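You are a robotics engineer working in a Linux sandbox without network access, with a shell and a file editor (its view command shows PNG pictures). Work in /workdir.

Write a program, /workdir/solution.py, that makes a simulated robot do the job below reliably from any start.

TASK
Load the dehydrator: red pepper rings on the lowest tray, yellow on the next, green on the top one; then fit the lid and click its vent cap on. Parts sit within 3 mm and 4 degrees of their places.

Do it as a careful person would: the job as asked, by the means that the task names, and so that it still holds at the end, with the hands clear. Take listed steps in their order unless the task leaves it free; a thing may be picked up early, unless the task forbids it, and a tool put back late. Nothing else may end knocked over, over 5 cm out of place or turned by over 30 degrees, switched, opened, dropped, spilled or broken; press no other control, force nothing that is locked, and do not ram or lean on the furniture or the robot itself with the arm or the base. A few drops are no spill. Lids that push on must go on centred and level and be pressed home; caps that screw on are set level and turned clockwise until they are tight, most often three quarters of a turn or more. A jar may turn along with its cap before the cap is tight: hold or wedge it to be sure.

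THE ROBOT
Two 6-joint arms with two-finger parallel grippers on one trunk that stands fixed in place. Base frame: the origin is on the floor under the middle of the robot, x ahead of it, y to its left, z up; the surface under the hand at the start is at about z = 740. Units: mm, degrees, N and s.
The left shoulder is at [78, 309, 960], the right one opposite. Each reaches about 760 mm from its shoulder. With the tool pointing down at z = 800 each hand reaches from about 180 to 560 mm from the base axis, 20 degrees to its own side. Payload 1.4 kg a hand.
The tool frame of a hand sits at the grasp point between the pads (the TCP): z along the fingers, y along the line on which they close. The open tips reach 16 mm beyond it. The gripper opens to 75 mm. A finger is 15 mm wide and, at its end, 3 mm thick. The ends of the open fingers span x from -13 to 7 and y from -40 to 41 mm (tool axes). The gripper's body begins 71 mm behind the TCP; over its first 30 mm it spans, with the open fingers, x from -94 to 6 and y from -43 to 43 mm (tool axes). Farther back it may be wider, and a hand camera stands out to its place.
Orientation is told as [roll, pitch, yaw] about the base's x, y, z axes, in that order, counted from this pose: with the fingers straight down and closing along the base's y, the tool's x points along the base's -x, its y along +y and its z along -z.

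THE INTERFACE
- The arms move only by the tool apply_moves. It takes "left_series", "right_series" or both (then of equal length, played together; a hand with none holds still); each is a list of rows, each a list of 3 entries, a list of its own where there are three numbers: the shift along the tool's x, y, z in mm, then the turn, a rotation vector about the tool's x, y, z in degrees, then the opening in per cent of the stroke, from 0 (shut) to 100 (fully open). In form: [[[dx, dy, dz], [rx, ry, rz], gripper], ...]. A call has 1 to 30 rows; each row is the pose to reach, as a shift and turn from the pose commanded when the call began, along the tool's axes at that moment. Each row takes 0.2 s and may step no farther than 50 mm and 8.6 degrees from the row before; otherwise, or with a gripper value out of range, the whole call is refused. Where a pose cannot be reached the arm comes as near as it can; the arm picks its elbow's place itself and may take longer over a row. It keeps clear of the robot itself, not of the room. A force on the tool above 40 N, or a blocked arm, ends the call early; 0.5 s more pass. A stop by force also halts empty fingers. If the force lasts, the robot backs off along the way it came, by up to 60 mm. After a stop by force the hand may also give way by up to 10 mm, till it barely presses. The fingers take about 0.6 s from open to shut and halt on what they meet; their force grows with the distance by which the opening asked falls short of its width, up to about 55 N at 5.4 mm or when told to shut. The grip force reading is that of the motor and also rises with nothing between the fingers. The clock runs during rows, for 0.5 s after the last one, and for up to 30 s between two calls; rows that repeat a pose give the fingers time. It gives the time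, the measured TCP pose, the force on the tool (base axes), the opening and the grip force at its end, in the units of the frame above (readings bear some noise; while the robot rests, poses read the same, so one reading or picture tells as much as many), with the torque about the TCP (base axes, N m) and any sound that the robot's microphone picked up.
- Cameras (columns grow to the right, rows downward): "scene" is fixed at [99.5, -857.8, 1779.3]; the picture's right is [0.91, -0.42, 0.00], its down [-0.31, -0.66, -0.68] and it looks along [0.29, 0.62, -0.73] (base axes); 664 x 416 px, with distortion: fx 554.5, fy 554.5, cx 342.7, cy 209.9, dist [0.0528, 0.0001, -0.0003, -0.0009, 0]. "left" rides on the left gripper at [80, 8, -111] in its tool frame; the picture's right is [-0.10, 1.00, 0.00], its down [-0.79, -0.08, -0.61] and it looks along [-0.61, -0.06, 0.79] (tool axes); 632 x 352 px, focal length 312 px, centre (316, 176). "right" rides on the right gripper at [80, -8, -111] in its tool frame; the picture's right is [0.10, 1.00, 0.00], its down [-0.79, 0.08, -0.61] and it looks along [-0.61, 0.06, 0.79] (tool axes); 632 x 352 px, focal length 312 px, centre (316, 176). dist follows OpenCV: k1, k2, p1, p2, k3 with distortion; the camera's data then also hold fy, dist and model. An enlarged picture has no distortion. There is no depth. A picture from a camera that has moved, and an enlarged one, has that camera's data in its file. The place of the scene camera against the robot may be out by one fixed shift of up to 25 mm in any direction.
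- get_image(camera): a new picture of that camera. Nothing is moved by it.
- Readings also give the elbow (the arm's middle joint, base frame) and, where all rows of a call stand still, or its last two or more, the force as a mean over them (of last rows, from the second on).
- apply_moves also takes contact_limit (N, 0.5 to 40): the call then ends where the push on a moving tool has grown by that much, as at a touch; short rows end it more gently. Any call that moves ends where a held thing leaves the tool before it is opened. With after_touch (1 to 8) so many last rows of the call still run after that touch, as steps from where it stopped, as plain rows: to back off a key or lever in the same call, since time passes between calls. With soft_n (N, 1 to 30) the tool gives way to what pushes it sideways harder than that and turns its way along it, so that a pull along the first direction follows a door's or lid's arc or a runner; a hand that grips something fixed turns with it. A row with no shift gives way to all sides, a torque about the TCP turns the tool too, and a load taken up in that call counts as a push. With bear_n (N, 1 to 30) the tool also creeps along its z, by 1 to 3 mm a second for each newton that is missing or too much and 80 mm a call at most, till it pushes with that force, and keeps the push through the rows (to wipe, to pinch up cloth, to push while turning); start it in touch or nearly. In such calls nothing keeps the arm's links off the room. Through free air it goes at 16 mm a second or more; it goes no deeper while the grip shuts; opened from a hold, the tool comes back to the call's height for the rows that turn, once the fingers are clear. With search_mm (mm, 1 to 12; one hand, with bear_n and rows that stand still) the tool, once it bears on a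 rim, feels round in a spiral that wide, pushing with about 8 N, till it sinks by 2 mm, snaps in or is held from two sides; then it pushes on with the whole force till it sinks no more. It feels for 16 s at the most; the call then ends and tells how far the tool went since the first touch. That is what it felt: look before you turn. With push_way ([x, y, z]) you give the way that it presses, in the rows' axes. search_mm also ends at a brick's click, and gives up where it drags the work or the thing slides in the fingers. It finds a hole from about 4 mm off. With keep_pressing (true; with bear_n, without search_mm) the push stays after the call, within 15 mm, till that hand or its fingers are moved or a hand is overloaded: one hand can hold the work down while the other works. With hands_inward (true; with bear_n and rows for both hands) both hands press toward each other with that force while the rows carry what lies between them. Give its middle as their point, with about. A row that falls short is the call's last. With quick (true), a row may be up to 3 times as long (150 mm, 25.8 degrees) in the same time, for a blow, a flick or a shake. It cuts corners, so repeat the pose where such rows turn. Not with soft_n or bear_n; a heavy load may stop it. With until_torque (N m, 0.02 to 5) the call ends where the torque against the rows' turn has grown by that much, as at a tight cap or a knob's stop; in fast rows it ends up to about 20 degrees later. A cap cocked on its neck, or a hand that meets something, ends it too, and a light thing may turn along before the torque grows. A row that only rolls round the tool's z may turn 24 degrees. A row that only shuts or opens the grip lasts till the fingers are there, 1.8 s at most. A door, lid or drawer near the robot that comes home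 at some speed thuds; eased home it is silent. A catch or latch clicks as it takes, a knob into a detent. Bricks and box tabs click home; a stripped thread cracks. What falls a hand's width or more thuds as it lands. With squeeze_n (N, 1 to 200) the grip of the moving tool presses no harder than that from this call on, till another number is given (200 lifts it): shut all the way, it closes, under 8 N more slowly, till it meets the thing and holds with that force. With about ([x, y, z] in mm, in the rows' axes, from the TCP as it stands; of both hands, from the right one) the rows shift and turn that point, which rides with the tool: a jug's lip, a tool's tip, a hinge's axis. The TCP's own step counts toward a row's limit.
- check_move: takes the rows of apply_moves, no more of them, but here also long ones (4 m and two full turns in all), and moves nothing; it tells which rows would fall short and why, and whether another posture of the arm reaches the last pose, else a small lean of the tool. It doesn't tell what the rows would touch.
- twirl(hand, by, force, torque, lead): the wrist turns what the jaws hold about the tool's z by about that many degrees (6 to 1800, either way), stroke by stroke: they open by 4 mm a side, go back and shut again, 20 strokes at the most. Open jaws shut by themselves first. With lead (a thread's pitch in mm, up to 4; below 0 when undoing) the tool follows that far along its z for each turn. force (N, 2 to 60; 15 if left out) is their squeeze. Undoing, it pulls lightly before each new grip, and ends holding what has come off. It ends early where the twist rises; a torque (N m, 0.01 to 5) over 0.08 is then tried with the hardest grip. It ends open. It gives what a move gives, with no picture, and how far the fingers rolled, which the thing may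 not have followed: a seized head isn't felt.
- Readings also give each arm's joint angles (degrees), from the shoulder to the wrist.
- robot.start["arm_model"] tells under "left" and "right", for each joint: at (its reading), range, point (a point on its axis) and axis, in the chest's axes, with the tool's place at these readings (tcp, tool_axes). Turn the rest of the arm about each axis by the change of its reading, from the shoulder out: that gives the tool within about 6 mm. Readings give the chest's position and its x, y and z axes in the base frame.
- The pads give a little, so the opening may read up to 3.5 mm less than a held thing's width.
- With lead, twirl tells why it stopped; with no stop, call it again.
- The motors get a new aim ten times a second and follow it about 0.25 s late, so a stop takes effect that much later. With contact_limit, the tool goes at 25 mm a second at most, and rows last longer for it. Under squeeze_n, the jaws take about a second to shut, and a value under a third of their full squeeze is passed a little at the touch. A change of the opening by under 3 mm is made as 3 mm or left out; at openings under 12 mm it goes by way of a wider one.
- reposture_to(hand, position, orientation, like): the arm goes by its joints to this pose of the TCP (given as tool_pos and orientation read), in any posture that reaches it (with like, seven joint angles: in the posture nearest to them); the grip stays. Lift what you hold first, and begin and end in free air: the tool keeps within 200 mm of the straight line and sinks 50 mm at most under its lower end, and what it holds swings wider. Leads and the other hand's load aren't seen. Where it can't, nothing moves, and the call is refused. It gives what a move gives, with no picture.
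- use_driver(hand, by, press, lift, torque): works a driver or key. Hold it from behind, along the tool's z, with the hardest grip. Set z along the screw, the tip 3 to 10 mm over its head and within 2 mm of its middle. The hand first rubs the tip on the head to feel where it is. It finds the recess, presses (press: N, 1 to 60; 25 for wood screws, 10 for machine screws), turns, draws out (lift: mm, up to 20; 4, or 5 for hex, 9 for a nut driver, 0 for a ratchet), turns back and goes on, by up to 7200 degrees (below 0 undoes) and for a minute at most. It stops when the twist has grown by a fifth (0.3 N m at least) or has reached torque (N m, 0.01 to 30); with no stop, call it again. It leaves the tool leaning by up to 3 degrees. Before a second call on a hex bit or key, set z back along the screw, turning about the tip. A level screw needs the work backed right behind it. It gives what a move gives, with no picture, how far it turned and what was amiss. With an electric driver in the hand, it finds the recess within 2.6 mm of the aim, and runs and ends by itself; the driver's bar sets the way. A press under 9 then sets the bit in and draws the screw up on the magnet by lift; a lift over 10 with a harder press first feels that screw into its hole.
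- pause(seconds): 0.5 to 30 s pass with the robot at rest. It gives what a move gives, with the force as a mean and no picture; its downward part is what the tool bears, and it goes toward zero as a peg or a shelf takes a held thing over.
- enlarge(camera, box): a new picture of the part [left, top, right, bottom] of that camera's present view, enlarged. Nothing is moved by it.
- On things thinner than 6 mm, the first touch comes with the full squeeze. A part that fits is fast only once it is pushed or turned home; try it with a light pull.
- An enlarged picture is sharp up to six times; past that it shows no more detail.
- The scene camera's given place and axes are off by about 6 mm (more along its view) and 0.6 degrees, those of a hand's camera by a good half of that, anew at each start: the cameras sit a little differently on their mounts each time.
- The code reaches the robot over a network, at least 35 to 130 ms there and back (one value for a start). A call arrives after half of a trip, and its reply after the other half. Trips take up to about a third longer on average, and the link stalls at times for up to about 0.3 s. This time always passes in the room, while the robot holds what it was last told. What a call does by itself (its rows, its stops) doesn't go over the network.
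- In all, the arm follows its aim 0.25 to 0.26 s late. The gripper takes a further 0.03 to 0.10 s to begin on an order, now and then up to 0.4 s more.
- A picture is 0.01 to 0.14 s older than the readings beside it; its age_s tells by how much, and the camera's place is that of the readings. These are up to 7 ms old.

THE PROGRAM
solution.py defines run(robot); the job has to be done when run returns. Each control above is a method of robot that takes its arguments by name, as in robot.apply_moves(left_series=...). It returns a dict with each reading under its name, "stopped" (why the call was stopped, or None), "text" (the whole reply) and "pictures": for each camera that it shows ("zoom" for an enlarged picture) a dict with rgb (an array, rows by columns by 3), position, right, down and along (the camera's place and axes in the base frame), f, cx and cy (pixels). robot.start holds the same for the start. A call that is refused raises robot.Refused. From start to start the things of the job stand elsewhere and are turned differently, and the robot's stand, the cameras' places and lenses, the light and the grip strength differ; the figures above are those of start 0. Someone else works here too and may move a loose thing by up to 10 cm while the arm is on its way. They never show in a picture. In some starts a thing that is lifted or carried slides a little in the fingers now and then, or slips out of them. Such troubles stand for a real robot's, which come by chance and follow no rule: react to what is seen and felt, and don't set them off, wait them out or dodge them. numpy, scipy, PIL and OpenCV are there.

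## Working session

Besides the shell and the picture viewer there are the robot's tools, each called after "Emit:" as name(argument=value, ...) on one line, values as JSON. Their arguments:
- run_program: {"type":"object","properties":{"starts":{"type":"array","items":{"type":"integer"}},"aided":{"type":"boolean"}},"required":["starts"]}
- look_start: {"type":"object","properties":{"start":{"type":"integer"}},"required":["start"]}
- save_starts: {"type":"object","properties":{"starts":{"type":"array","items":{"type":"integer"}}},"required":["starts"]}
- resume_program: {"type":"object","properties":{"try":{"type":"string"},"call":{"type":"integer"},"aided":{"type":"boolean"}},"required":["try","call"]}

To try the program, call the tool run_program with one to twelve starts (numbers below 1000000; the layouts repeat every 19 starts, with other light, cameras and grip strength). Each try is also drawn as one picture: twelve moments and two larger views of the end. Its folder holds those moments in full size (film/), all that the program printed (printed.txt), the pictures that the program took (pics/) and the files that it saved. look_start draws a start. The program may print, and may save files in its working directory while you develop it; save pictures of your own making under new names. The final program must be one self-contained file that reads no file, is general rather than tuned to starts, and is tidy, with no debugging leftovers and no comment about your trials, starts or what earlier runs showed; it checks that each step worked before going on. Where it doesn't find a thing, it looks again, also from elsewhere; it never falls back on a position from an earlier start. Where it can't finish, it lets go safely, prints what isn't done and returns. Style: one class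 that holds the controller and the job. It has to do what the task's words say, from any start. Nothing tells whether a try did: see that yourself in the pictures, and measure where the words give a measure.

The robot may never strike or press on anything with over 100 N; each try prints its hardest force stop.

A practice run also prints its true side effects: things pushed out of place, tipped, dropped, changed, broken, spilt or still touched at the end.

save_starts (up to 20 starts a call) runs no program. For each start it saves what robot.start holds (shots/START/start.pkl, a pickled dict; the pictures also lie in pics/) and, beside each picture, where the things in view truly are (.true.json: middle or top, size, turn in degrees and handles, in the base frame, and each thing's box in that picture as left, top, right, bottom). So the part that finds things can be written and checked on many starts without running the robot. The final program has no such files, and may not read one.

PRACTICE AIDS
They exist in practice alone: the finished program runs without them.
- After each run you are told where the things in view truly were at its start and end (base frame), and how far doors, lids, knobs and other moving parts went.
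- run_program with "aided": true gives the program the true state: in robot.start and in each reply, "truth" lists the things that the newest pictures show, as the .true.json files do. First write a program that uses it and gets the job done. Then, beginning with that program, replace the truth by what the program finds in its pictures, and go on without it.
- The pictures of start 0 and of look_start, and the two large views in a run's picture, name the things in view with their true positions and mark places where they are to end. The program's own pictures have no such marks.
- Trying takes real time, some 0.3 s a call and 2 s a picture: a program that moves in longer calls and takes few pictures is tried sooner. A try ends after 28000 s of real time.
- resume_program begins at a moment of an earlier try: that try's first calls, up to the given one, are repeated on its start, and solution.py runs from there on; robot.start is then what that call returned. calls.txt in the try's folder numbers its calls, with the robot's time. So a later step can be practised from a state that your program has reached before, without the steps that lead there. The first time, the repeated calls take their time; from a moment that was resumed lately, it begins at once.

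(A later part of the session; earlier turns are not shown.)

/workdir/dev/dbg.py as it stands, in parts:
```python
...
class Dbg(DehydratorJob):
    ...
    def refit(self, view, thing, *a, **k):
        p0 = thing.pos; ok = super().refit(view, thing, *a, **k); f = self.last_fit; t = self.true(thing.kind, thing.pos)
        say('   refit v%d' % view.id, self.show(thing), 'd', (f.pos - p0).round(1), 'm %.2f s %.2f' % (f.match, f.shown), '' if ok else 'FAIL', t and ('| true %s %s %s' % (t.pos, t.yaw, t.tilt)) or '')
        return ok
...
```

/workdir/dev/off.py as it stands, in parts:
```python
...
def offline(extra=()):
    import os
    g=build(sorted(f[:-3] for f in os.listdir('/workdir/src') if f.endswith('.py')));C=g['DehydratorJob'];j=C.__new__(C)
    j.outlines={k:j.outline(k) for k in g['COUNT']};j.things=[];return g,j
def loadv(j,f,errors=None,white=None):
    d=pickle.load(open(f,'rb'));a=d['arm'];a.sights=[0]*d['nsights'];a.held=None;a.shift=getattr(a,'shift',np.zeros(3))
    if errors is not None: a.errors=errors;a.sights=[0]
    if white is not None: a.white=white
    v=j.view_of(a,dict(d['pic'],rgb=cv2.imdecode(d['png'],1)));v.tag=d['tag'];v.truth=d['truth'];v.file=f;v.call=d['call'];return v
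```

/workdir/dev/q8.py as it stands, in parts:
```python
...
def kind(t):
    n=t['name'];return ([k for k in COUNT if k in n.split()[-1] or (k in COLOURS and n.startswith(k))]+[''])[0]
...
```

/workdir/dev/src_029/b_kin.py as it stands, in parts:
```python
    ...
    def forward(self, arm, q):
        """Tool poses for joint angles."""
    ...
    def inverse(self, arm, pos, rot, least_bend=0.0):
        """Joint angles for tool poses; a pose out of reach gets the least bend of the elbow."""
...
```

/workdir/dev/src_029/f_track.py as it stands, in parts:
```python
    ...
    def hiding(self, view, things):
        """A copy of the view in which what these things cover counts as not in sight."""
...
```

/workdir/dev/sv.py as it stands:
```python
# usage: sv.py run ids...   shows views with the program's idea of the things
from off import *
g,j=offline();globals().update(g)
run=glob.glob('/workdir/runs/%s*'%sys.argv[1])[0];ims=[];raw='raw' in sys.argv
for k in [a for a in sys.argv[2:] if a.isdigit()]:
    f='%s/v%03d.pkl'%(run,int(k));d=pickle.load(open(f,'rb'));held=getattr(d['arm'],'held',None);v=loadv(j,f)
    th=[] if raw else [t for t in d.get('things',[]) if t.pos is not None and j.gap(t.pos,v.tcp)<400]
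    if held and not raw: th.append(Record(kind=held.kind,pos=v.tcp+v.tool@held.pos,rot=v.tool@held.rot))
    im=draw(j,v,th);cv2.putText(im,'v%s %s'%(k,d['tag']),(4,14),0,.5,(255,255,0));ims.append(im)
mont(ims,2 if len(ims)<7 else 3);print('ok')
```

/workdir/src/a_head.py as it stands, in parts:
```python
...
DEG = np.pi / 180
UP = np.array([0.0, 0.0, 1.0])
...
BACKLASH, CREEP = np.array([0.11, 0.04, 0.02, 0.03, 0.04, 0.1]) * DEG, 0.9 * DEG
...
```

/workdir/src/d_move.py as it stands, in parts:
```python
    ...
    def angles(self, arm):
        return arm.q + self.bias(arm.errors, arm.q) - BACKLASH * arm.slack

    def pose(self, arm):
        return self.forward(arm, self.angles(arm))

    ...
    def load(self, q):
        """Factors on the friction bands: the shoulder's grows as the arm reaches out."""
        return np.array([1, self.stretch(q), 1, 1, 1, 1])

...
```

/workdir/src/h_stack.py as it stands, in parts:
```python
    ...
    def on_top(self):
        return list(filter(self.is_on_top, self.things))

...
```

```bash
cd /workdir/runs; for s in 1 5 7 8 12 14 15 16 17 18; do echo "s$s $(grep -E '^<drift|^>nudge|^>seat' 034_start$s/log.txt | sed -E 's/>seat.*/S/; s/>nudge.*/N/; s/<drift (.)[a-z]* /\1/; s/ +/ /g; s/\[ /[/g; s/([0-9]\.[0-9])[0-9]/\1/g; s/None//' | tr '\n' ' ')"; done; sed -n '/^>relay 59/,/^>inspect 61/p' 034_start17/log.txt | cut -c1-150 | head -30
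```

```text
s1 b[0. 0.] [0. 0.] S t[-0.7 1.7 ] [0. 1.] N t[0.3 -0.1] [0. 0.] t[0. -0.8] [0. 0.] S t[0.5 -1.8] [1. -1.] N t[0.1 0.3] [0. 0.] t[-0.0 0.2] [0. 0.] S t[0.4 1.4] [1. 1.] N t[-0.0 -0.3 ] [0. 0.] t[0.0 -0.2] [0. 0.] S l[1.8 0.1]  N l[0.3 0.5]  c[-1.6 -0.3]  N c[-0.3 0.6]  
s5 b[0. 0.] [0. 0.] S t[-0.7 0.8] [0. 1.] t[-0.6 1.5] [0. 1.] S t[-1.0 -0.4 ] [-1. 0.] t[-1.0 -0.5] [-1. 0.] S t[-0.7 -0.5] [-1. 0.] t[-0.8 -0.5] [-1. 0.] S l[-1.4 -0.7]  N l[-0.4 0.9]  c[-1.7 -0.9]  N c[-0.3 0.1]  
s7 b[0. 0.] [0. 0.] S t[-0.6 0.0] [0. -1.] t[-0.8 -0.8] [0. -1.] S t[-1.6 -1.6] [-1. -2.] N t[-0.0 0.1] [1. 0.] t[0.4 -0.6] [1. 0.] S t[0.7 -0.2] [1. 0.] t[0.7 -0.0] [1. 0.] S l[-0.6 -0.6]  c[-1.3 -0.6]  N c[-0.5 -0.0]  
s8 b[0. 0.] [0. 0.] S t[-0.6 -1.2] [-1. -1.] N t[-0.1 -0.5] [0. 0.] t[0.1 -0.9] [0. 0.] S t[0.6 -0.7] [1. 0.] t[0.7 -0.3] [1. 0.] S t[0.5 -1.8] [1. -1.] N t[0.4 -0.3] [0. 0.] t[0.3 -0.0] [0. 0.] S l[1.3 -0.9]  N l[-0.0 0.6]  c[0.1 -0.4]  
s12 b[0. 0.] [0. 0.] S t[0.2 0.0] [0. 1.] t[0.4 0.1] [0. 1.] S t[-0.5 1.0] [-1. 2.] t[-0.2 1.4] [-1. 2.] S t[-0.5 1.4 ] [-1. 2.] N t[-0.0 0.2] [0. 1.] t[-0.0 0.8] [0. 1.] S l[0.7 0.1]  c[-0.5 0.1]  
s14 b[0. 0.] [0. 0.] S t[-0.3 1.0] [0. 1.] t[-0.5 0.7] [0. 1.] S t[0.7 1.1] [1. 2.] N t[0.3 0.5] [0. 1.] t[0.5 0.2] [0. 1.] S t[0.5 0.2 ] [1. 1.] t[0.8 0.7] [1. 1.] S l[1.0 0.3 ]  c[0. 0.3]  
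s15 b[0. 0.] [0. 0.] S t[1.0 -1.7] [1. -1.] N t[-0.0 -0.5] [0. 0.] t[-0.3 -0.1] [0. 0.] S t[1.5 -0.4] [1. 0.] N t[0.8 -0.1] [1. 1.] t[-2.3 -0.3 ] [-2. 0.] N t[-0.4 -1.2 ] [-1. 0.] S t[0.1 -1.6 ] [0. -1.] N t[-0.0 -0.3] [0. 0.] t[0.3 -0.8] [0. 0.] S l[0.1 0.8]  c[-0.6 -0.2]  
s16 b[0. 0.] [0. 0.] S t[-0.9 1.6 ] [0. 0.] N t[-0. -0.5] [0. -1.] t[-0.1 0.2] [0. -1.] S t[0.7 -2.1] [1. -2.] N t[0.1 0.1] [1. -1.] t[-0.1 0.1] [1. -1.] S t[-0.3 -0.1] [0. -1.] t[-0.3 -0.7 ] [0. -1.] S l[-0.2 -2.1]  N l[-0.5 -0.3]  c[-1.2 0.2]  
s17 b[0. 0.] [0. 0.] S t[-0.3 0.8] [0. 0.] t[-0.6 0.2] [0. 0.] S t[-1.5 1.2 ] [-1. 0.] N t[0.1 -0.5] [0. -1.] t[0.0 -0.1] [0. -1.] S t[0.3 0.4] [1. -1.] t[-0.5 3.1] [0. 3.] N t[0.3 0.5] [0. 0.] S l[-0.1 -0.1]  c[-0.6 -0.9]  
s18 b[0. 0.] [0. 0.] S t[0.0 -0.7] [0. 0.] t[-0.3 0.6] [0. 0.] S t[0.0 -0.7] [0. 0.] t[0.6 0.1 ] [0. 0.] S t[2.0 0.5] [2. 0.] N t[-0.0 -0.7] [0. -1.] t[-0.1 -0.1 ] [0. -1.] S l[1.6 0.5]  N l[-0.4 -1.1]  c[-1.1 -0.5]  
>relay 594 green [510.   63.2 748.9] yaw 20.4 lean 2.2
>inspect 594 left green [510.   63.2 748.9] yaw 20.4 lean 2.2
>drag 596 green [509.5  61.4 748.3] yaw 21.4 lean 1.8 cost 33.3 tilt 10
   refit v271 green [504.   61.  756.4] yaw 21.1 lean 1.2 d [-5.5 -0.4  8.1] m 0.74 s 0.84  | true [498.  61. 756.] -69.0 0
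   refit v272 green [505.4  63.4 755.9] yaw 20.7 lean 0.9 d [ 1.4  2.4 -0.5] m 0.75 s 0.84  | true [498.  61. 756.] -69.0 0
   settle 0 moves [ 2.  -0.8  1.8] [-0.2 -0.2  0.1]
>inspect 607 left green [490.8  88.  755.9] yaw 20.7 lean 0.9
>relay 609 green [500.5  76.5 748.9] yaw 16.7 lean 2.1
<relay FAILED
>inspect 609 left green [500.5  76.5 748.9] yaw 16.7 lean 2.1
>check_rings 611 green
   refit v275 tray [418.8 224.2 882.3] yaw -37.8 lean 0.1 d [-1.3  3.6 -0. ] m 0.89 s 0.53  | true [413. 221. 883.] -38.0 0
   refit v275 green [378.7 261.  868.1] yaw 2.9 lean 0.9 d [-0.9 -1.3 -0. ] m 0.87 s 0.85  | true [373. 258. 869.] -177.0 0
   refit v275 green [459.3 186.2 868.2] yaw 2.5 lean 0.4 d [ 1.   0.7 -0. ] m 0.72 s 1.00  | true [454. 183. 869.] 2.0 0
   refit v275 green [455.6 262.7 868.2] yaw 2.1 lean 0.1 d [-1.1  1.2 -0. ] m 0.69 s 0.75  | true [450. 260. 869.] -179.0 0
<check_rings empty 1
>relay 613 green [500.5  76.4 749.4] yaw 16.2 lean 2.5
<relay FAILED
>inspect 613 left green [500.5  76.4 749.4] yaw 16.2 lean 2.5
```

```bash
cd /workdir/dev; cat > r22.py <<'E'
from off import *
g,j=offline();globals().update(g)
for run in sorted(glob.glob('/workdir/runs/034*')):
    out=[];z0=None
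    for f in sorted(glob.glob(run+'/v*.pkl')):
        d=pickle.load(open(f,'rb'))
        if d['tag']!='measure_drift' or len(d['stack'])not in(1,4,5,6): continue
        n=len(d['stack']);v=loadv(j,f);j.things=d['things'];j.stack=d['stack'];top=Record(**vars(j.stack[-1]))
        if not j.refit(j.hiding(v,j.on_top()),top): continue
        if n==1: 
            if z0 is None: z0=top.pos.copy();ray=(v.pos-top.pos)/(v.pos-top.pos)[2];out.append('ray %s'%ray[:2])
            continue
        dz=top.pos[2]-z0[2]-(j.stack[-1].pos[2]-j.stack[0].pos[2]);ray=(v.pos-top.pos)/(v.pos-top.pos)[2]
        s='%s dz%.1f %s>%s'%(top.kind[0],dz,(top.pos-z0)[:2].round(1),(top.pos-dz*ray-z0)[:2].round(1))
        if n==6:
            lid=Record(**vars(j.stack[-2]));lid.pos=np.r_[lid.pos[:2],z0[2]+112];lid.rot=np.eye(3)
            w=j.hiding(v,[top]);ok=j.refit(w,lid,6,(.1,.03*DEG));s+=' lid %s %.2f %.2f'%((lid.pos-z0)[:2].round(1),lid.match,w.f/v.arm.camera.f)
        if n==4 and out[-1][0]=='t': out.pop()
        out.append(s)
    print(run[-7:],' | '.join(out))
E
python3 r22.py
```

```text
_start1 ray [-0.41  0.  ] | t dz-0.2 [ 0.1 -0.2]>[-0.  -0.2] | l dz-1.1 [1.8 0.1]>[1.1 0.1] | l dz-1.1 [0.3 0.5]>[-0.3  0.5] | c dz0.7 [-1.6 -0.4]>[-1.2 -0.4] lid [-1. -1.] 0.81 4.45 | c dz0.8 [-0.3  0.7]>[0.2 0.7] lid [-1.8 -1. ] 0.81 4.36
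start12 ray [-0.45  0.06] | t dz0.0 [-0.1  0.9]>[-0.1  0.9] | l dz-1.2 [0.7 0.2]>[-0.1  0.3] | c dz0.9 [-0.6  0.1]>[0.1 0. ] lid [-0.2 -1.5] 0.75 4.68
start14 ray [-0.3   0.04] | t dz-0.1 [0.9 0.8]>[0.8 0.8] | l dz-1.3 [1.  0.3]>[0.4 0.4] | c dz0.5 [0.  0.3]>[0.3 0.3] lid [1.6 0.7] 0.79 3.52
start15 ray [-0.4  -0.02] | t dz0.0 [ 0.3 -0.9]>[ 0.3 -0.9] | l dz-0.7 [0.1 0.8]>[-0.3  0.8] | c dz1.0 [-0.7 -0.2]>[-0.  -0.2] lid [0.  0.6] 0.91 4.40
start16 ray [-0.52  0.06] | t dz-0.4 [-0.3 -0.7]>[-0.6 -0.7] | l dz-1.4 [-0.3 -2.1]>[-1.4 -2. ] | l dz-0.9 [-0.6 -0.4]>[-1.4 -0.3] | c dz0.8 [-1.2  0.3]>[-0.5  0.2] lid [-1.1 -0.5] 0.83 4.94
start17 ray [-0.37  0.11] | t dz0.1 [0.3 0.5]>[0.4 0.5] | l dz-0.3 [-0.2 -0.2]>[-0.4 -0.1] | c dz0.5 [-0.7 -1. ]>[-0.4 -1.1] lid [-0.9 -3. ] 0.75 4.24
start18 ray [-0.41  0.05] | t dz-0.1 [-0.2 -0.1]>[-0.2 -0.1] | l dz-1.4 [1.6 0.6]>[0.7 0.7] | l dz-1.7 [-0.4 -1.2]>[-1.5 -1. ] | c dz0.4 [-1.2 -0.5]>[-0.9 -0.5] lid [-0.5 -2.4] 0.77 4.29
_start2 
_start3 
_start5 ray [-0.45  0.09] | t dz-0.2 [-0.8 -0.5]>[-0.9 -0.5] | l dz-1.0 [-1.4 -0.8]>[-2.2 -0.6] | l dz-0.7 [-0.4  1. ]>[-1.   1.1] | c dz0.7 [-1.7 -0.9]>[-1.2 -1. ] lid [-1.6 -1.5] 0.66 4.55 | c dz0.8 [-0.3  0.1]>[ 0.3 -0. ] lid [-1.6 -1.3] 0.66 4.57
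_start7 ray [-0.51  0.05] | t dz-0.1 [ 0.7 -0. ]>[ 0.7 -0. ] | l dz-1.1 [-0.7 -0.6]>[-1.6 -0.5] | c dz0.7 [-1.4 -0.6]>[-0.7 -0.7] lid [-1.2 -2.9] 0.77 4.82 | c dz0.7 [-0.6 -0. ]>[ 0.  -0.1] lid [-0.9 -2.5] 0.77 4.76
_start8 ray [-0.53  0.03] | t dz0.1 [ 0.3 -0.1]>[ 0.3 -0.1] | l dz-1.1 [ 1.4 -1. ]>[ 0.4 -0.9] | l dz-0.8 [-0.1  0.7]>[-0.7  0.7] | c dz0.3 [ 0.2 -0.5]>[ 0.5 -0.5] lid [-0.  -0.6] 0.49 5.03
```

```bash
cd /workdir/dev; cat > t2.py <<'E'
# t2.py RUN: every change of a stacked tray's true place by 2 mm or more
import pickle,glob,sys,numpy as np
for R in sorted(glob.glob(f'/workdir/runs/{sys.argv[1]}*')):
    last={}
    for f in sorted(glob.glob(R+'/v*.pkl')):
        d=pickle.load(open(f,'rb'))
        for t in d['truth'] or []:
            c=np.array(t['centre'])
            if ('tray' in t['name'] and c[2] in(812,839,866) or 'base' in t['name']) and np.hypot(*(c[:2]-d['stack'][0].pos[:2]))<130 if d['stack'] else 0:
                k=c[2]
                if k in last and np.hypot(*(c-last[k][0])[:2])>1.5: print(R[-8:],last[k][1],'->',f[-8:-4],d['tag'],k,(c-last[k][0])[:2])
                last[k]=c,f[-8:-4]+' '+d['tag']
E
python3 t2.py 034 | grep -v 'nudge ->'; python3 sv.py 034_start17 270 271 272 273
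```

```text
_start12 v346 take -> v347 seat 866.0 [-2. -1.]
_start15 v166 guide -> v167 check_rings 839.0 [-2. -1.]
_start17 v272 drag -> v273 inspect 839.0 [0. 3.]
_start17 v272 drag -> v273 inspect 866.0 [-1.  4.]
4_start7 v332 take -> v333 seat 866.0 [-2. -1.]
ok
```

View /workdir/dev/m1.png

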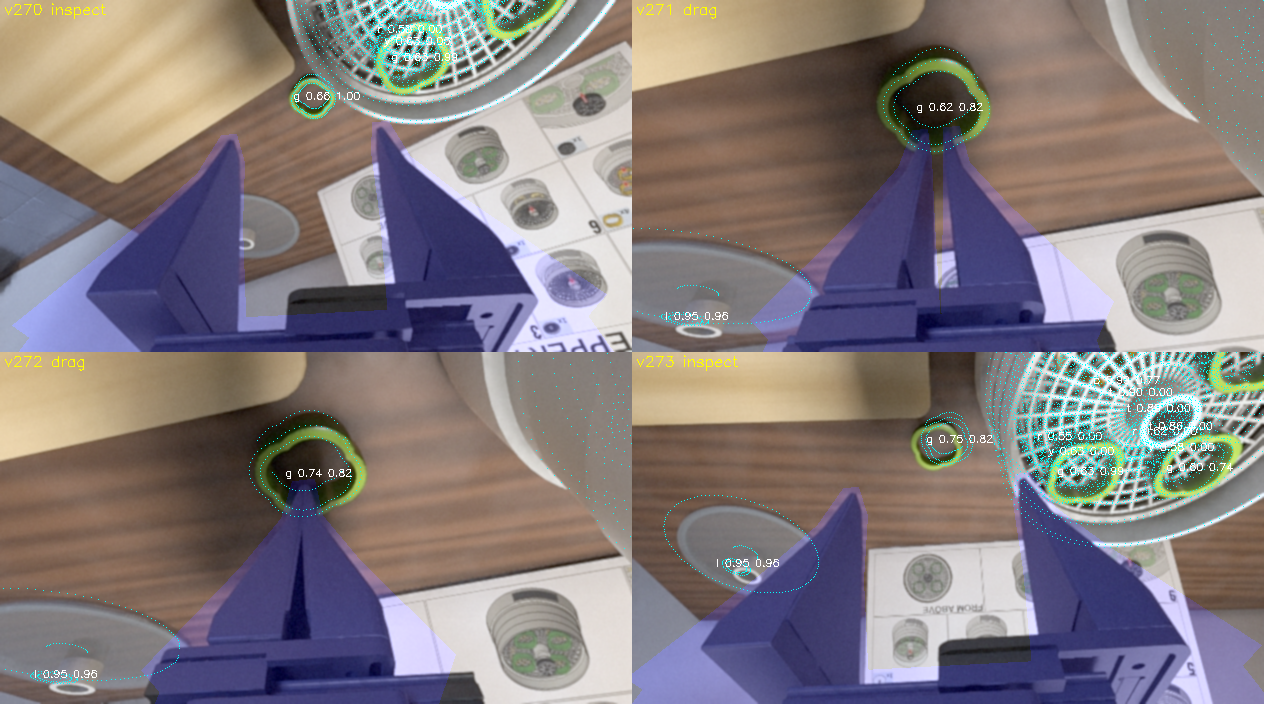

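```bash
cd /workdir/runs; for s in 12 7 16; do awk '/^>add_part .* lid/{p=1} /^>add_part .* cap/{p=0} p' 034_start$s/log.txt | sed -n '/^>rehearse/,/<drift/p' | grep -v 'grip\|^>' | cut -c1-130; done; grep -A12 'v164' 034_start15/log.txt | cut -c1-140
```

```text
   refit v341 tray [459.9 262.1 882.4] yaw -21.0 lean 0.2 d [-0.4 -0.9 -0.3] m 0.91 s 0.35  | true [463. 269. 883.] -20.0 0
   refit v342 tray [459.1 262.  882.9] yaw -20.8 lean 0.2 d [-0.8 -0.1  0.5] m 0.88 s 0.35  | true [463. 269. 883.] -20.0 0
   refit v343 lid [343.4 -19.2 790.4] yaw -0.0 lean 1.2 d [-1.6  1.   2.3] m 0.97 s 0.74  
   refit v344 lid [340.5 -21.5 790.8] yaw -0.0 lean 1.1 d [-2.9 -2.3  0.4] m 0.89 s 0.73  
   settle 0 moves [ 0.7 -0.3  0.2] [ 0.2 -0.1 -0.1]
   refit v345 lid [340.6 -19.7 824.2] yaw -0.0 lean 1.3 d [1.2 0.5 0.3] m 0.75 s 0.56  
   refit v346 lid [458.9 262.4 945.2] yaw 48.4 lean 0.7 d [-0.1  0.2  0.5] m 0.76 s 0.56  
   settle 1 moves [ 0.4 -0.1 -1.5] [-0.   0.2  0. ]
   refit v347 lid [459.8 261.7 913.3] yaw 49.0 lean 0.2 d [-0.1 -0.2 -0. ] m 0.83 s 0.56  
   refit v348 lid [460.9 262.2 912.7] yaw 49.0 lean 0.8 d [ 1.1  0.5 -0.7] m 0.75 s 0.86  
   refit v349 lid [460.8 263.2 912.2] yaw 49.0 lean 0.5 d [-0.2  1.  -1.7] m 0.79 s 0.80  
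<drift lid [0.74 0.18] None
   refit v327 tray [513.  265.1 882.8] yaw -38.9 lean 0.2 d [-0.4 -0.5 -0.1] m 0.89 s 0.33  | true [506. 263. 883.] -39.0 0
   refit v328 tray [513.5 265.9 882.6] yaw -38.6 lean 0.1 d [ 0.5  0.8 -0.2] m 0.89 s 0.32  | true [506. 263. 883.] -39.0 0
   refit v329 lid [367.4  -8.1 789.2] yaw -0.0 lean 0.7 d [0.9 0.1 1.4] m 0.89 s 0.74  
   refit v330 lid [367.1  -8.8 789.4] yaw -0.0 lean 0.8 d [-0.3 -0.8  0.2] m 0.86 s 0.74  
   settle 0 moves [-1.4  1.1 -0.9] [ 0.1  0.2 -0. ]
   refit v331 lid [365.5  -8.6 829.9] yaw -0.0 lean 0.4 d [-0.3 -0.7  0.9] m 0.69 s 0.60  
   refit v332 lid [513.6 268.4 950.4] yaw 41.4 lean 1.1 d [0.  0.2 0.1] m 0.65 s 0.60  
   settle 2 moves [ 0.6  0.  -0.3] [0.  0.5 0.3]
   refit v333 lid [512.3 266.3 914.2] yaw 41.1 lean 0.3 d [-0.2  0.1  0.1] m 0.69 s 0.60  
   refit v334 lid [511.6 265.6 912.9] yaw 41.1 lean 1.3 d [-0.6 -0.7 -1.2] m 0.77 s 0.83  
   refit v335 lid [511.9 266.8 912.5] yaw 41.1 lean 1.2 d [ 0.2  1.2 -1.2] m 0.75 s 0.80  
<drift lid [-0.68 -0.63] None
   refit v309 tray [494.3 254.  882.9] yaw -38.8 lean 0.1 d [ 0.3 -1.8  0.1] m 0.92 s 0.35  | true [480. 259. 883.] -39.0 0
   refit v310 tray [494.2 254.3 883. ] yaw -38.6 lean 0.0 d [-0.2  0.4  0.1] m 0.87 s 0.34  | true [480. 259. 883.] -39.0 0
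   refit v311 lid [358.8 -23.5 788.5] yaw -0.0 lean 0.8 d [ 0.  -0.3  1.2] m 0.89 s 0.75  
   refit v312 lid [356.9 -25.5 788.8] yaw -0.0 lean 0.7 d [-1.9 -2.   0.2] m 0.86 s 0.74  
   settle 0 moves [-0.1 -0.4  0.6] [-0.2 -0.2 -0. ]
   refit v313 lid [356.9 -25.5 826.3] yaw -0.0 lean 0.6 d [ 0.  -0.   0.5] m 0.78 s 0.60  
   refit v314 lid [497.2 254.6 950.8] yaw 41.5 lean 1.9 d [-0.1  0.3  0.2] m 0.69 s 0.59  
   settle 1 moves [ 0.5  0.1 -0.2] [ 0.  -0.1  0.6]
   refit v315 lid [493.8 254.1 913.3] yaw 41.0 lean 0.3 d [-0.  -0.   0.1] m 0.77 s 0.59  
   refit v316 lid [493.  253.7 913.1] yaw 41.0 lean 1.1 d [-0.8 -0.4 -0.2] m 0.83 s 0.88  
   refit v317 lid [493.6 254.3 912.3] yaw 41.0 lean 0.6 d [ 0.6  0.6 -1.6] m 0.77 s 0.80  
<drift lid [-0.27 -2.11] None
   refit v164 yellow [380.5 369.3 845.9] yaw 0.5 lean 0.3 d [0. 0. 0.] m 0.59 s 0.81  | true [376. 363. 846.] 0.0 1
   settle 2 moves [ 0.4 -0.6  0.8] [-1.1  0.1  0. ]
   refit v165 tray [419.6 331.3 855.6] yaw -59.6 lean 0.1 d [-0.1 -0.1 -0.1] m 0.80 s 0.30  | true [414. 325. 856.] 120.0 0
   refit v166 yellow [380.4 369.4 845.5] yaw 0.4 lean 0.8 d [-0.  -0.   0.2] m 0.58 s 0.80  | true [376. 363. 846.] 0.0 1
   refit v166 yellow [380.4 369.4 845.4] yaw 0.5 lean 0.9 d [-0.5  0.2  1.8] m 0.56 s 0.80  | true [376. 363. 846.] 0.0 1
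   settle 0 moves [ 0.4 -0.5  1.1] [-0.7  0.1 -0.1]
   grip 377 65.8 -> 65.9 0.0
>check_rings 378 yellow
   refit v167 tray [416.6 328.8 855.3] yaw -58.6 lean 0.1 d [-3.  -2.5 -0.3] m 0.93 s 0.62  | true [412. 324. 856.] 121.0 0
   refit v167 yellow [378.4 289.9 841.2] yaw 92.6 lean 0.2 d [ 0.4 -0.2  0. ] m 0.77 s 1.00  | true [373. 285. 842.] 2.0 0
   refit v167 yellow [378.6 367.2 845.2] yaw -0.2 lean 1.0 d [ 1.2  0.3 -0. ] m 0.66 s 1.00  | true [375. 363. 842.] 0.0 0
>in_place 380 yellow [378.6 367.2 845.2] yaw -0.2 lean 1.0 yellow [376.9 367.4 841.2] yaw -179.5 lean 0.0
   refit v168 tray [416.5 328.2 856.1] yaw -58.5 lean 0.1 d [-0.1 -0.6  0.8] m 0.91 s 0.55  | true [412. 324. 856.] 121.0 0
```

```bash
cd /workdir/dev; cat > r23.py <<'E'
from off import *
g,j=offline();globals().update(g)
for run,k in (('034_start12',347),('034_start7',333),('034_start16',315),('034_start15',166)):
    d=pickle.load(open('/workdir/runs/%s/v%03d.pkl'%(run,k),'rb'));a=d['arm'];p,r=j.pose(a)
    q1=j.angles(a);q0=j.inverse(a,p+13.5*UP,r);dq=q1-q0
    trail=np.where(dq>0,a.band[0],a.band[1])*j.load(q0)
    total=dq-0.2*trail
    short=total-np.clip(total,-CREEP,CREEP)
    moved=np.sign(dq)*np.maximum(abs(short)-0.2*abs(trail),0)
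    print(run,'dq',dq/DEG,'at start of creep',j.forward(a,q0+moved)[0]-p)
E
python3 r23.py
```

```text
034_start12 dq [-0.   -0.04  3.13 -3.09  0.    0.  ] at start of creep [ 0.01 -0.    3.72]
034_start7 dq [-0.   -0.2   3.41 -3.21  0.    0.  ] at start of creep [-0.26  0.02  2.46]
034_start16 dq [-0.   -0.31  3.61 -3.3   0.    0.  ] at start of creep [-0.42  0.05  1.74]
034_start15 dq [-0.    1.31  1.3  -2.61  0.    0.  ] at start of creep [ 3.47 -0.11  8.27]
```

```bash
cd /workdir; ls; wc -l src/*; cat mk.sh; cat src/a_head.py src/b_0init.py src/b_kin.py
```

```text
__pycache__
dev
mk.sh
pics
runs
shots
solution.py
src
start0
  102 src/a_head.py
   15 src/b_0init.py
   70 src/b_kin.py
  258 src/c_see.py
  133 src/c_see2.py
  134 src/d_move.py
  106 src/e_0plan.py
   42 src/e_cal.py
   29 src/e_cal2.py
  102 src/f_track.py
  130 src/g_grip.py
  161 src/h_stack.py
  221 src/i_hand.py
  159 src/j_job.py
    3 src/z_run.py
 1665 total
#!/bin/bash
# usage: mk.sh [experiment [checkpoint file]]
cd /workdir; cat src/[a-y]_*.py > solution.py
if [ -n "$1" ]; then cat dev/dbg.py >> solution.py
  if [ -n "$2" ]; then python3 -c "
import sys,base64,pickle
b=open('$2','rb').read();print('import base64;STATE=base64.b64decode(%r)'%base64.b64encode(b));print('call',pickle.loads(b)['ncall'],file=sys.stderr)" >> solution.py; fi
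  cat dev/$1.py >> solution.py
else cat src/z_*.py >> solution.py; fi
python3 -m py_compile solution.py && echo built
"""Loads a food dehydrator: three trays of pepper rings, the lid and its vent cap.

Lengths are in mm and angles in radians. A pose is a position and a rotation matrix in the robot's
base frame; the position of a thing is the middle of its top. "True" poses and joint angles are the
readings corrected by the calibration that the program makes from its own pictures.
"""
import itertools
from functools import partial
from types import SimpleNamespace as Record

import cv2
import numpy as np
from scipy.optimize import least_squares
from scipy.spatial.transform import Rotation

DEG = np.pi / 180
UP = np.array([0.0, 0.0, 1.0])
DOWN = np.diag([-1.0, 1.0, -1.0])

# The arms. Joints: turn, shoulder, elbow bend, wrist pitch, wrist side tilt, roll.
SHOULDER_OUT, SHOULDER_Z, UPPER_ARM, FOREARM, WRIST_LINK = 20.0, 960.0, 264.0, 252.24, 74.0
WRIST_TO_TCP = np.array([44.0, 0.0, 166.3])
JOINT_LOW = np.array([-140, -85, 8, -250, -85, -116]) * DEG
JOINT_HIGH = np.array([140, 115, 158, -80, 85, 116]) * DEG
LEAST_BEND = 20 * DEG
BACKLASH, CREEP = np.array([0.11, 0.04, 0.02, 0.03, 0.04, 0.1]) * DEG, 0.9 * DEG
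FRICTION_BAND = np.array([[-0.4, -1.3, -1.0, -0.75, -0.65, -0.8], [0.4, 1.75, 1.1, 0.85, 0.65, 0.85]]) * DEG
JERK = np.array([0.07, 0.15, 0.2, 0.13, 0.08, 0.09]) * DEG
PLATFORM_X, PLATFORM_Z, SHOULDER_RADIUS = 166.0, 869.0, 55.0
STROKE = 75.0
FINGERTIP = np.array([6.0, STROKE / 2, 16.0])
# What calibration finds: joint offsets, the camera's shift and turn and three sags.
ERROR_SPREAD = np.r_[[2.5 * DEG] * 6, [4.0] * 3, [0.35 * DEG] * 3, [0.8 * DEG] * 3]

# The things.
TABLE_Z, BOARD_Z, CARD_HALF_WIDTH = 740.0, 750.0, 225.0
COLOURS = ('red', 'yellow', 'green')
COUNT = dict(base=1, tray=3, red=4, yellow=4, green=4, lid=1, cap=1)
NAMES = dict(tray='tray', lid='lid', cap='vent cap', **{colour: colour + ' pepper ring' for colour in COLOURS})
HEIGHT = dict(base=62.0, tray=34.0, red=16.0, yellow=16.0, green=16.0, lid=38.5, cap=18.0)
RADIUS = dict(base=106.0, tray=100.0, red=28.0, yellow=28.0, green=28.0, lid=100.0, cap=22.0)
SYMMETRY = dict(base=90 * DEG, tray=10 * DEG, red=90 * DEG, yellow=90 * DEG, green=90 * DEG, lid=10 * DEG, cap=45 * DEG)
LOOSE = ('tray', *COLOURS, 'lid', 'cap')
# How each kind is held: the opening to take it with, how deep the fingertips reach below its top,
# the squeeze in N and the most that the fingers may lean when it is put in its place.
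RING_GRIP = Record(opening=72.0, depth=12.5, squeeze=6, most_tilt=35 * DEG, step=15 * DEG)
GRIPS = dict(red=RING_GRIP, yellow=RING_GRIP, green=RING_GRIP,
             tray=Record(opening=56.0, depth=26.0, squeeze=30, most_tilt=30 * DEG, step=10 * DEG),
             lid=Record(opening=56.0, depth=16.0, squeeze=30, most_tilt=25 * DEG, step=10 * DEG),
             cap=Record(opening=62.0, depth=14.0, squeeze=25, most_tilt=15 * DEG, step=15 * DEG))
WIDTH = dict(tray=34.0, red=53.0, yellow=53.0, green=53.0, lid=34.0, cap=43.0)
TILTS = np.arange(-30, 56, 5) * DEG
HOVER, TRAVEL_ROOM, NUDGE_DEPTH = 40.0, 30.0, 14.0
LEAST_VOTES = dict(tray=0.3, lid=0.18)
LEAST_MATCH = dict(base=0.6, tray=0.6, red=0.45, yellow=0.45, green=0.45, lid=0.55, cap=0.6)
GRID_DEPTH, HUB_DEPTH, PLATE_DEPTH, RING_PLACE = 30.1, 7.7, 27.6, 55.0
# How high the top of a part stands over the top of the one that it is fitted to, and how deep it goes in.
RISE, ENGAGE = dict(tray=27.0, lid=31.0, cap=6.0), dict(tray=7.5, lid=8.0, cap=12.0)
# How deep under the top of the stack a thing that has come to lie on it has its foot.
FOOT_DEPTH = dict(tray=4.0, lid=4.5, cap=21.0, **dict.fromkeys(COLOURS, GRID_DEPTH))
# Where the fingertips drag a thing: so far from its middle, so deep under its top, and pressed so much deeper.
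DRAGS = dict(tray=(68, 14, 0), lid=(70, PLATE_DEPTH, 6), **dict.fromkeys(COLOURS, (0, 14, 4)))
# The costs up to which a grip is easy, and up to which taking a thing and placing it is handy.
EASY, HANDY = 6.5, 11.0
PRESS_FORCES = (16, 22, 28)
MOST_SHIFT, MOST_TURN, MOST_DRIFT, PLAY = 3.0, 4 * DEG, 1.3, 1.6
# The label on the base's front: depths under the rim on it and on the wall beside it, and half its width.
LABEL_DEPTHS, LABEL_HALF_ANGLE = ((-22, -32, -42), (-13, -52)), 30 * DEG

# A pepper ring's outer and inner edges as (radius at the four notches, bulge of the lobes, height).
RING_EDGES = ((24.3, 3.3, 0), (19.55, 2.9, 0), (23.2, 3.3, -16), (19.35, 2.9, -16))

# Circular edges as (radius, height, brighter side, bluer side), where +1 is the outer side and 0 either.
RIM = [(100.1, 0, -1, 0), (96.85, 0, 1, 0)]
CIRCLES = dict(
    base=RIM + [(12 + 9 * k + 4 * j, -8.8, 2 * j - 1, 0) for k in range(9) for j in (0, 1)],
    tray=RIM + [(17.1, -HUB_DEPTH, -1, 0), (12.85, -HUB_DEPTH, 1, 0)]
    + [(27 + 10.5 * k + 1.13 * j, -GRID_DEPTH, -j, 0) for k in range(6) for j in (-1, 1)],
    lid=[(17.8, 0, 0, 0), (12.85, 0, 0, 0), (16.9, -24.7, 0, 0), (100.2, -PLATE_DEPTH, 0, -1), (100.2, -32.5, 0, -1)],
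    cap=[(21.5, -2.3, 0, 0), (21.4, -18.1, 0, 0)])
# The edges of one of the eight dark slots on the cap, as points and normals in plan view.
SLOT = [(x, 1.07 * y, 0, y) for x in (7.5, 10, 12.5, 14.5) for y in (-1, 1)] + [(6, 0, -1, 0), (16.1, 0, 1, 0)]

# The room that things take, as hollow cylinders (inner radius, outer radius, top).
SOLIDS = dict(tray=[(92, 100, 0), (0, 21, -HUB_DEPTH), (0, 100, -GRID_DEPTH)], lid=[(0, 17.8, 0), (0, 100, -PLATE_DEPTH)])

# Views for calibration as (distance, turn, tilt, side tilt), and patches of the table to search.
CALIBRATION_VIEWS = dict(
    left=[(350, 0, 0, 0), (330, 50, 10, 0), (340, 25, 25, 0), (260, 0, -10, 0), (340, -25, 25, 0), (330, -50, 10, 0),
          (260, 0, 5, 20), (260, 0, 5, -20), (300, 0, 30, 0)],
    right=[(400, 0, 10, 0), (420, 25, 15, 0), (480, 0, 30, 0), (420, -25, 15, 0), (350, 0, 20, 0), (450, 0, 20, 15),
           (450, 0, 20, -15), (400, 0, 40, 0)])
PATCHES = np.array([(x, y, BOARD_Z) for y in (620, 300, 0, -280) for x in (300, 480, 660)])


class Trouble(Exception):
    """A step that cannot be done."""


class DehydratorJob:
    """The controller of both arms, and the job."""

    def __init__(self, robot):
        self.robot = robot
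        self.left, self.right = self.arms = [
            Record(name=name, axis=np.array([60.0, y, 0.0]), q=None, command=None, grip=STROKE, held=None, sights=[], failures=[],
                   slack=np.zeros(6), band=FRICTION_BAND.copy(), errors=0 * ERROR_SPREAD, tips=None, shift=np.zeros(3), white=np.ones(3, 'f4'))
            for name, y in (('left', 300.0), ('right', -300.0))]
        self.snapped = False
        self.read(robot.start)
        for arm in self.arms:
            arm.camera = self.camera_of(arm, robot.start['pictures'][arm.name])
        self.outlines = {kind: self.outline(kind) for kind in COUNT}
        self.things, self.stack = [], []
        self.base = self.board = self.table = self.card_foot = self.gauge = None
        self.drift = np.zeros(3)

    # ---------------------------------------------------------------- geometry

    @staticmethod
    def turn(axis, angle):
        """Rotation matrices about a coordinate axis (0, 1 or 2), for any array of angles."""
        angle = np.asarray(angle, float)
        i, j = (axis + 1) % 3, (axis + 2) % 3
        rot = np.zeros(angle.shape + (3, 3))
        rot[..., axis, axis] = 1
        rot[..., i, i] = rot[..., j, j] = np.cos(angle)
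        rot[..., j, i] = np.sin(angle)
        rot[..., i, j] = -np.sin(angle)
        return rot

    @staticmethod
    def matrix(vector):
        return Rotation.from_rotvec(vector).as_matrix()

    @staticmethod
    def vector(rot):
        return Rotation.from_matrix(rot).as_rotvec()

    @staticmethod
    def wrap(angle, period=2 * np.pi):
        return (angle + period / 2) % period - period / 2

    @staticmethod
    def gap(a, b):
        """Distance in plan view."""
        return np.linalg.norm(np.asarray(a)[..., :2] - np.asarray(b)[..., :2], axis=-1)

    @staticmethod
    def heading(vector):
        return np.arctan2(vector[..., 1], vector[..., 0])

    @staticmethod
    def lean(rot):
        return np.arccos(np.clip(rot[2, 2], -1, 1))

    def level(self, rot):
        """The rotation that is left when the lean is taken out."""
        return self.turn(2, np.arctan2(rot[1, 0] - rot[0, 1], rot[0, 0] + rot[1, 1]))

    def tool_axes(self, heading, tilt):
        """The fingers point down, leaning by tilt toward heading, and close across it."""
        return self.turn(2, heading) @ self.turn(1, -np.asarray(tilt)) @ DOWN

    def forward(self, arm, q):
        """Tool poses for joint angles."""
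        fore, pitch = q[..., 1] + q[..., 2], q[..., 1:4].sum(-1)
        out = SHOULDER_OUT + UPPER_ARM * np.sin(q[..., 1]) + FOREARM * np.sin(fore) - WRIST_LINK * np.sin(pitch)
        z = SHOULDER_Z + UPPER_ARM * np.cos(q[..., 1]) + FOREARM * np.cos(fore) - WRIST_LINK * np.cos(pitch)
        wrist = arm.axis + np.stack([out * np.cos(q[..., 0]), out * np.sin(q[..., 0]), z], -1)
        rot = self.turn(2, q[..., 0]) @ self.turn(1, pitch) @ self.turn(0, q[..., 4]) @ self.turn(2, q[..., 5]) @ DOWN
        return wrist + rot @ WRIST_TO_TCP, rot

    def inverse(self, arm, pos, rot, least_bend=0.0):
        """Joint angles for tool poses; a pose out of reach gets the least bend of the elbow."""
        wrist = pos - rot @ WRIST_TO_TCP - arm.axis
        turn = self.heading(wrist)
        m = self.turn(2, -turn) @ rot @ DOWN
        pitch = np.arctan2(m[..., 0, 2], m[..., 2, 2])
        out = np.hypot(wrist[..., 0], wrist[..., 1]) + WRIST_LINK * np.sin(pitch) - SHOULDER_OUT
        up = wrist[..., 2] + WRIST_LINK * np.cos(pitch) - SHOULDER_Z
        bend = np.arccos(np.clip((out ** 2 + up ** 2 - UPPER_ARM ** 2 - FOREARM ** 2) / (2 * UPPER_ARM * FOREARM),
                                 -1, np.cos(least_bend)))
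        shoulder = np.arctan2(out, up) - np.arctan2(FOREARM * np.sin(bend), UPPER_ARM + FOREARM * np.cos(bend))
        side, roll = -np.arcsin(np.clip(m[..., 1, 2], -1, 1)), np.arctan2(m[..., 1, 0], m[..., 1, 1])
        return np.stack([turn, shoulder, bend, pitch - shoulder - bend, side, roll], -1)
```

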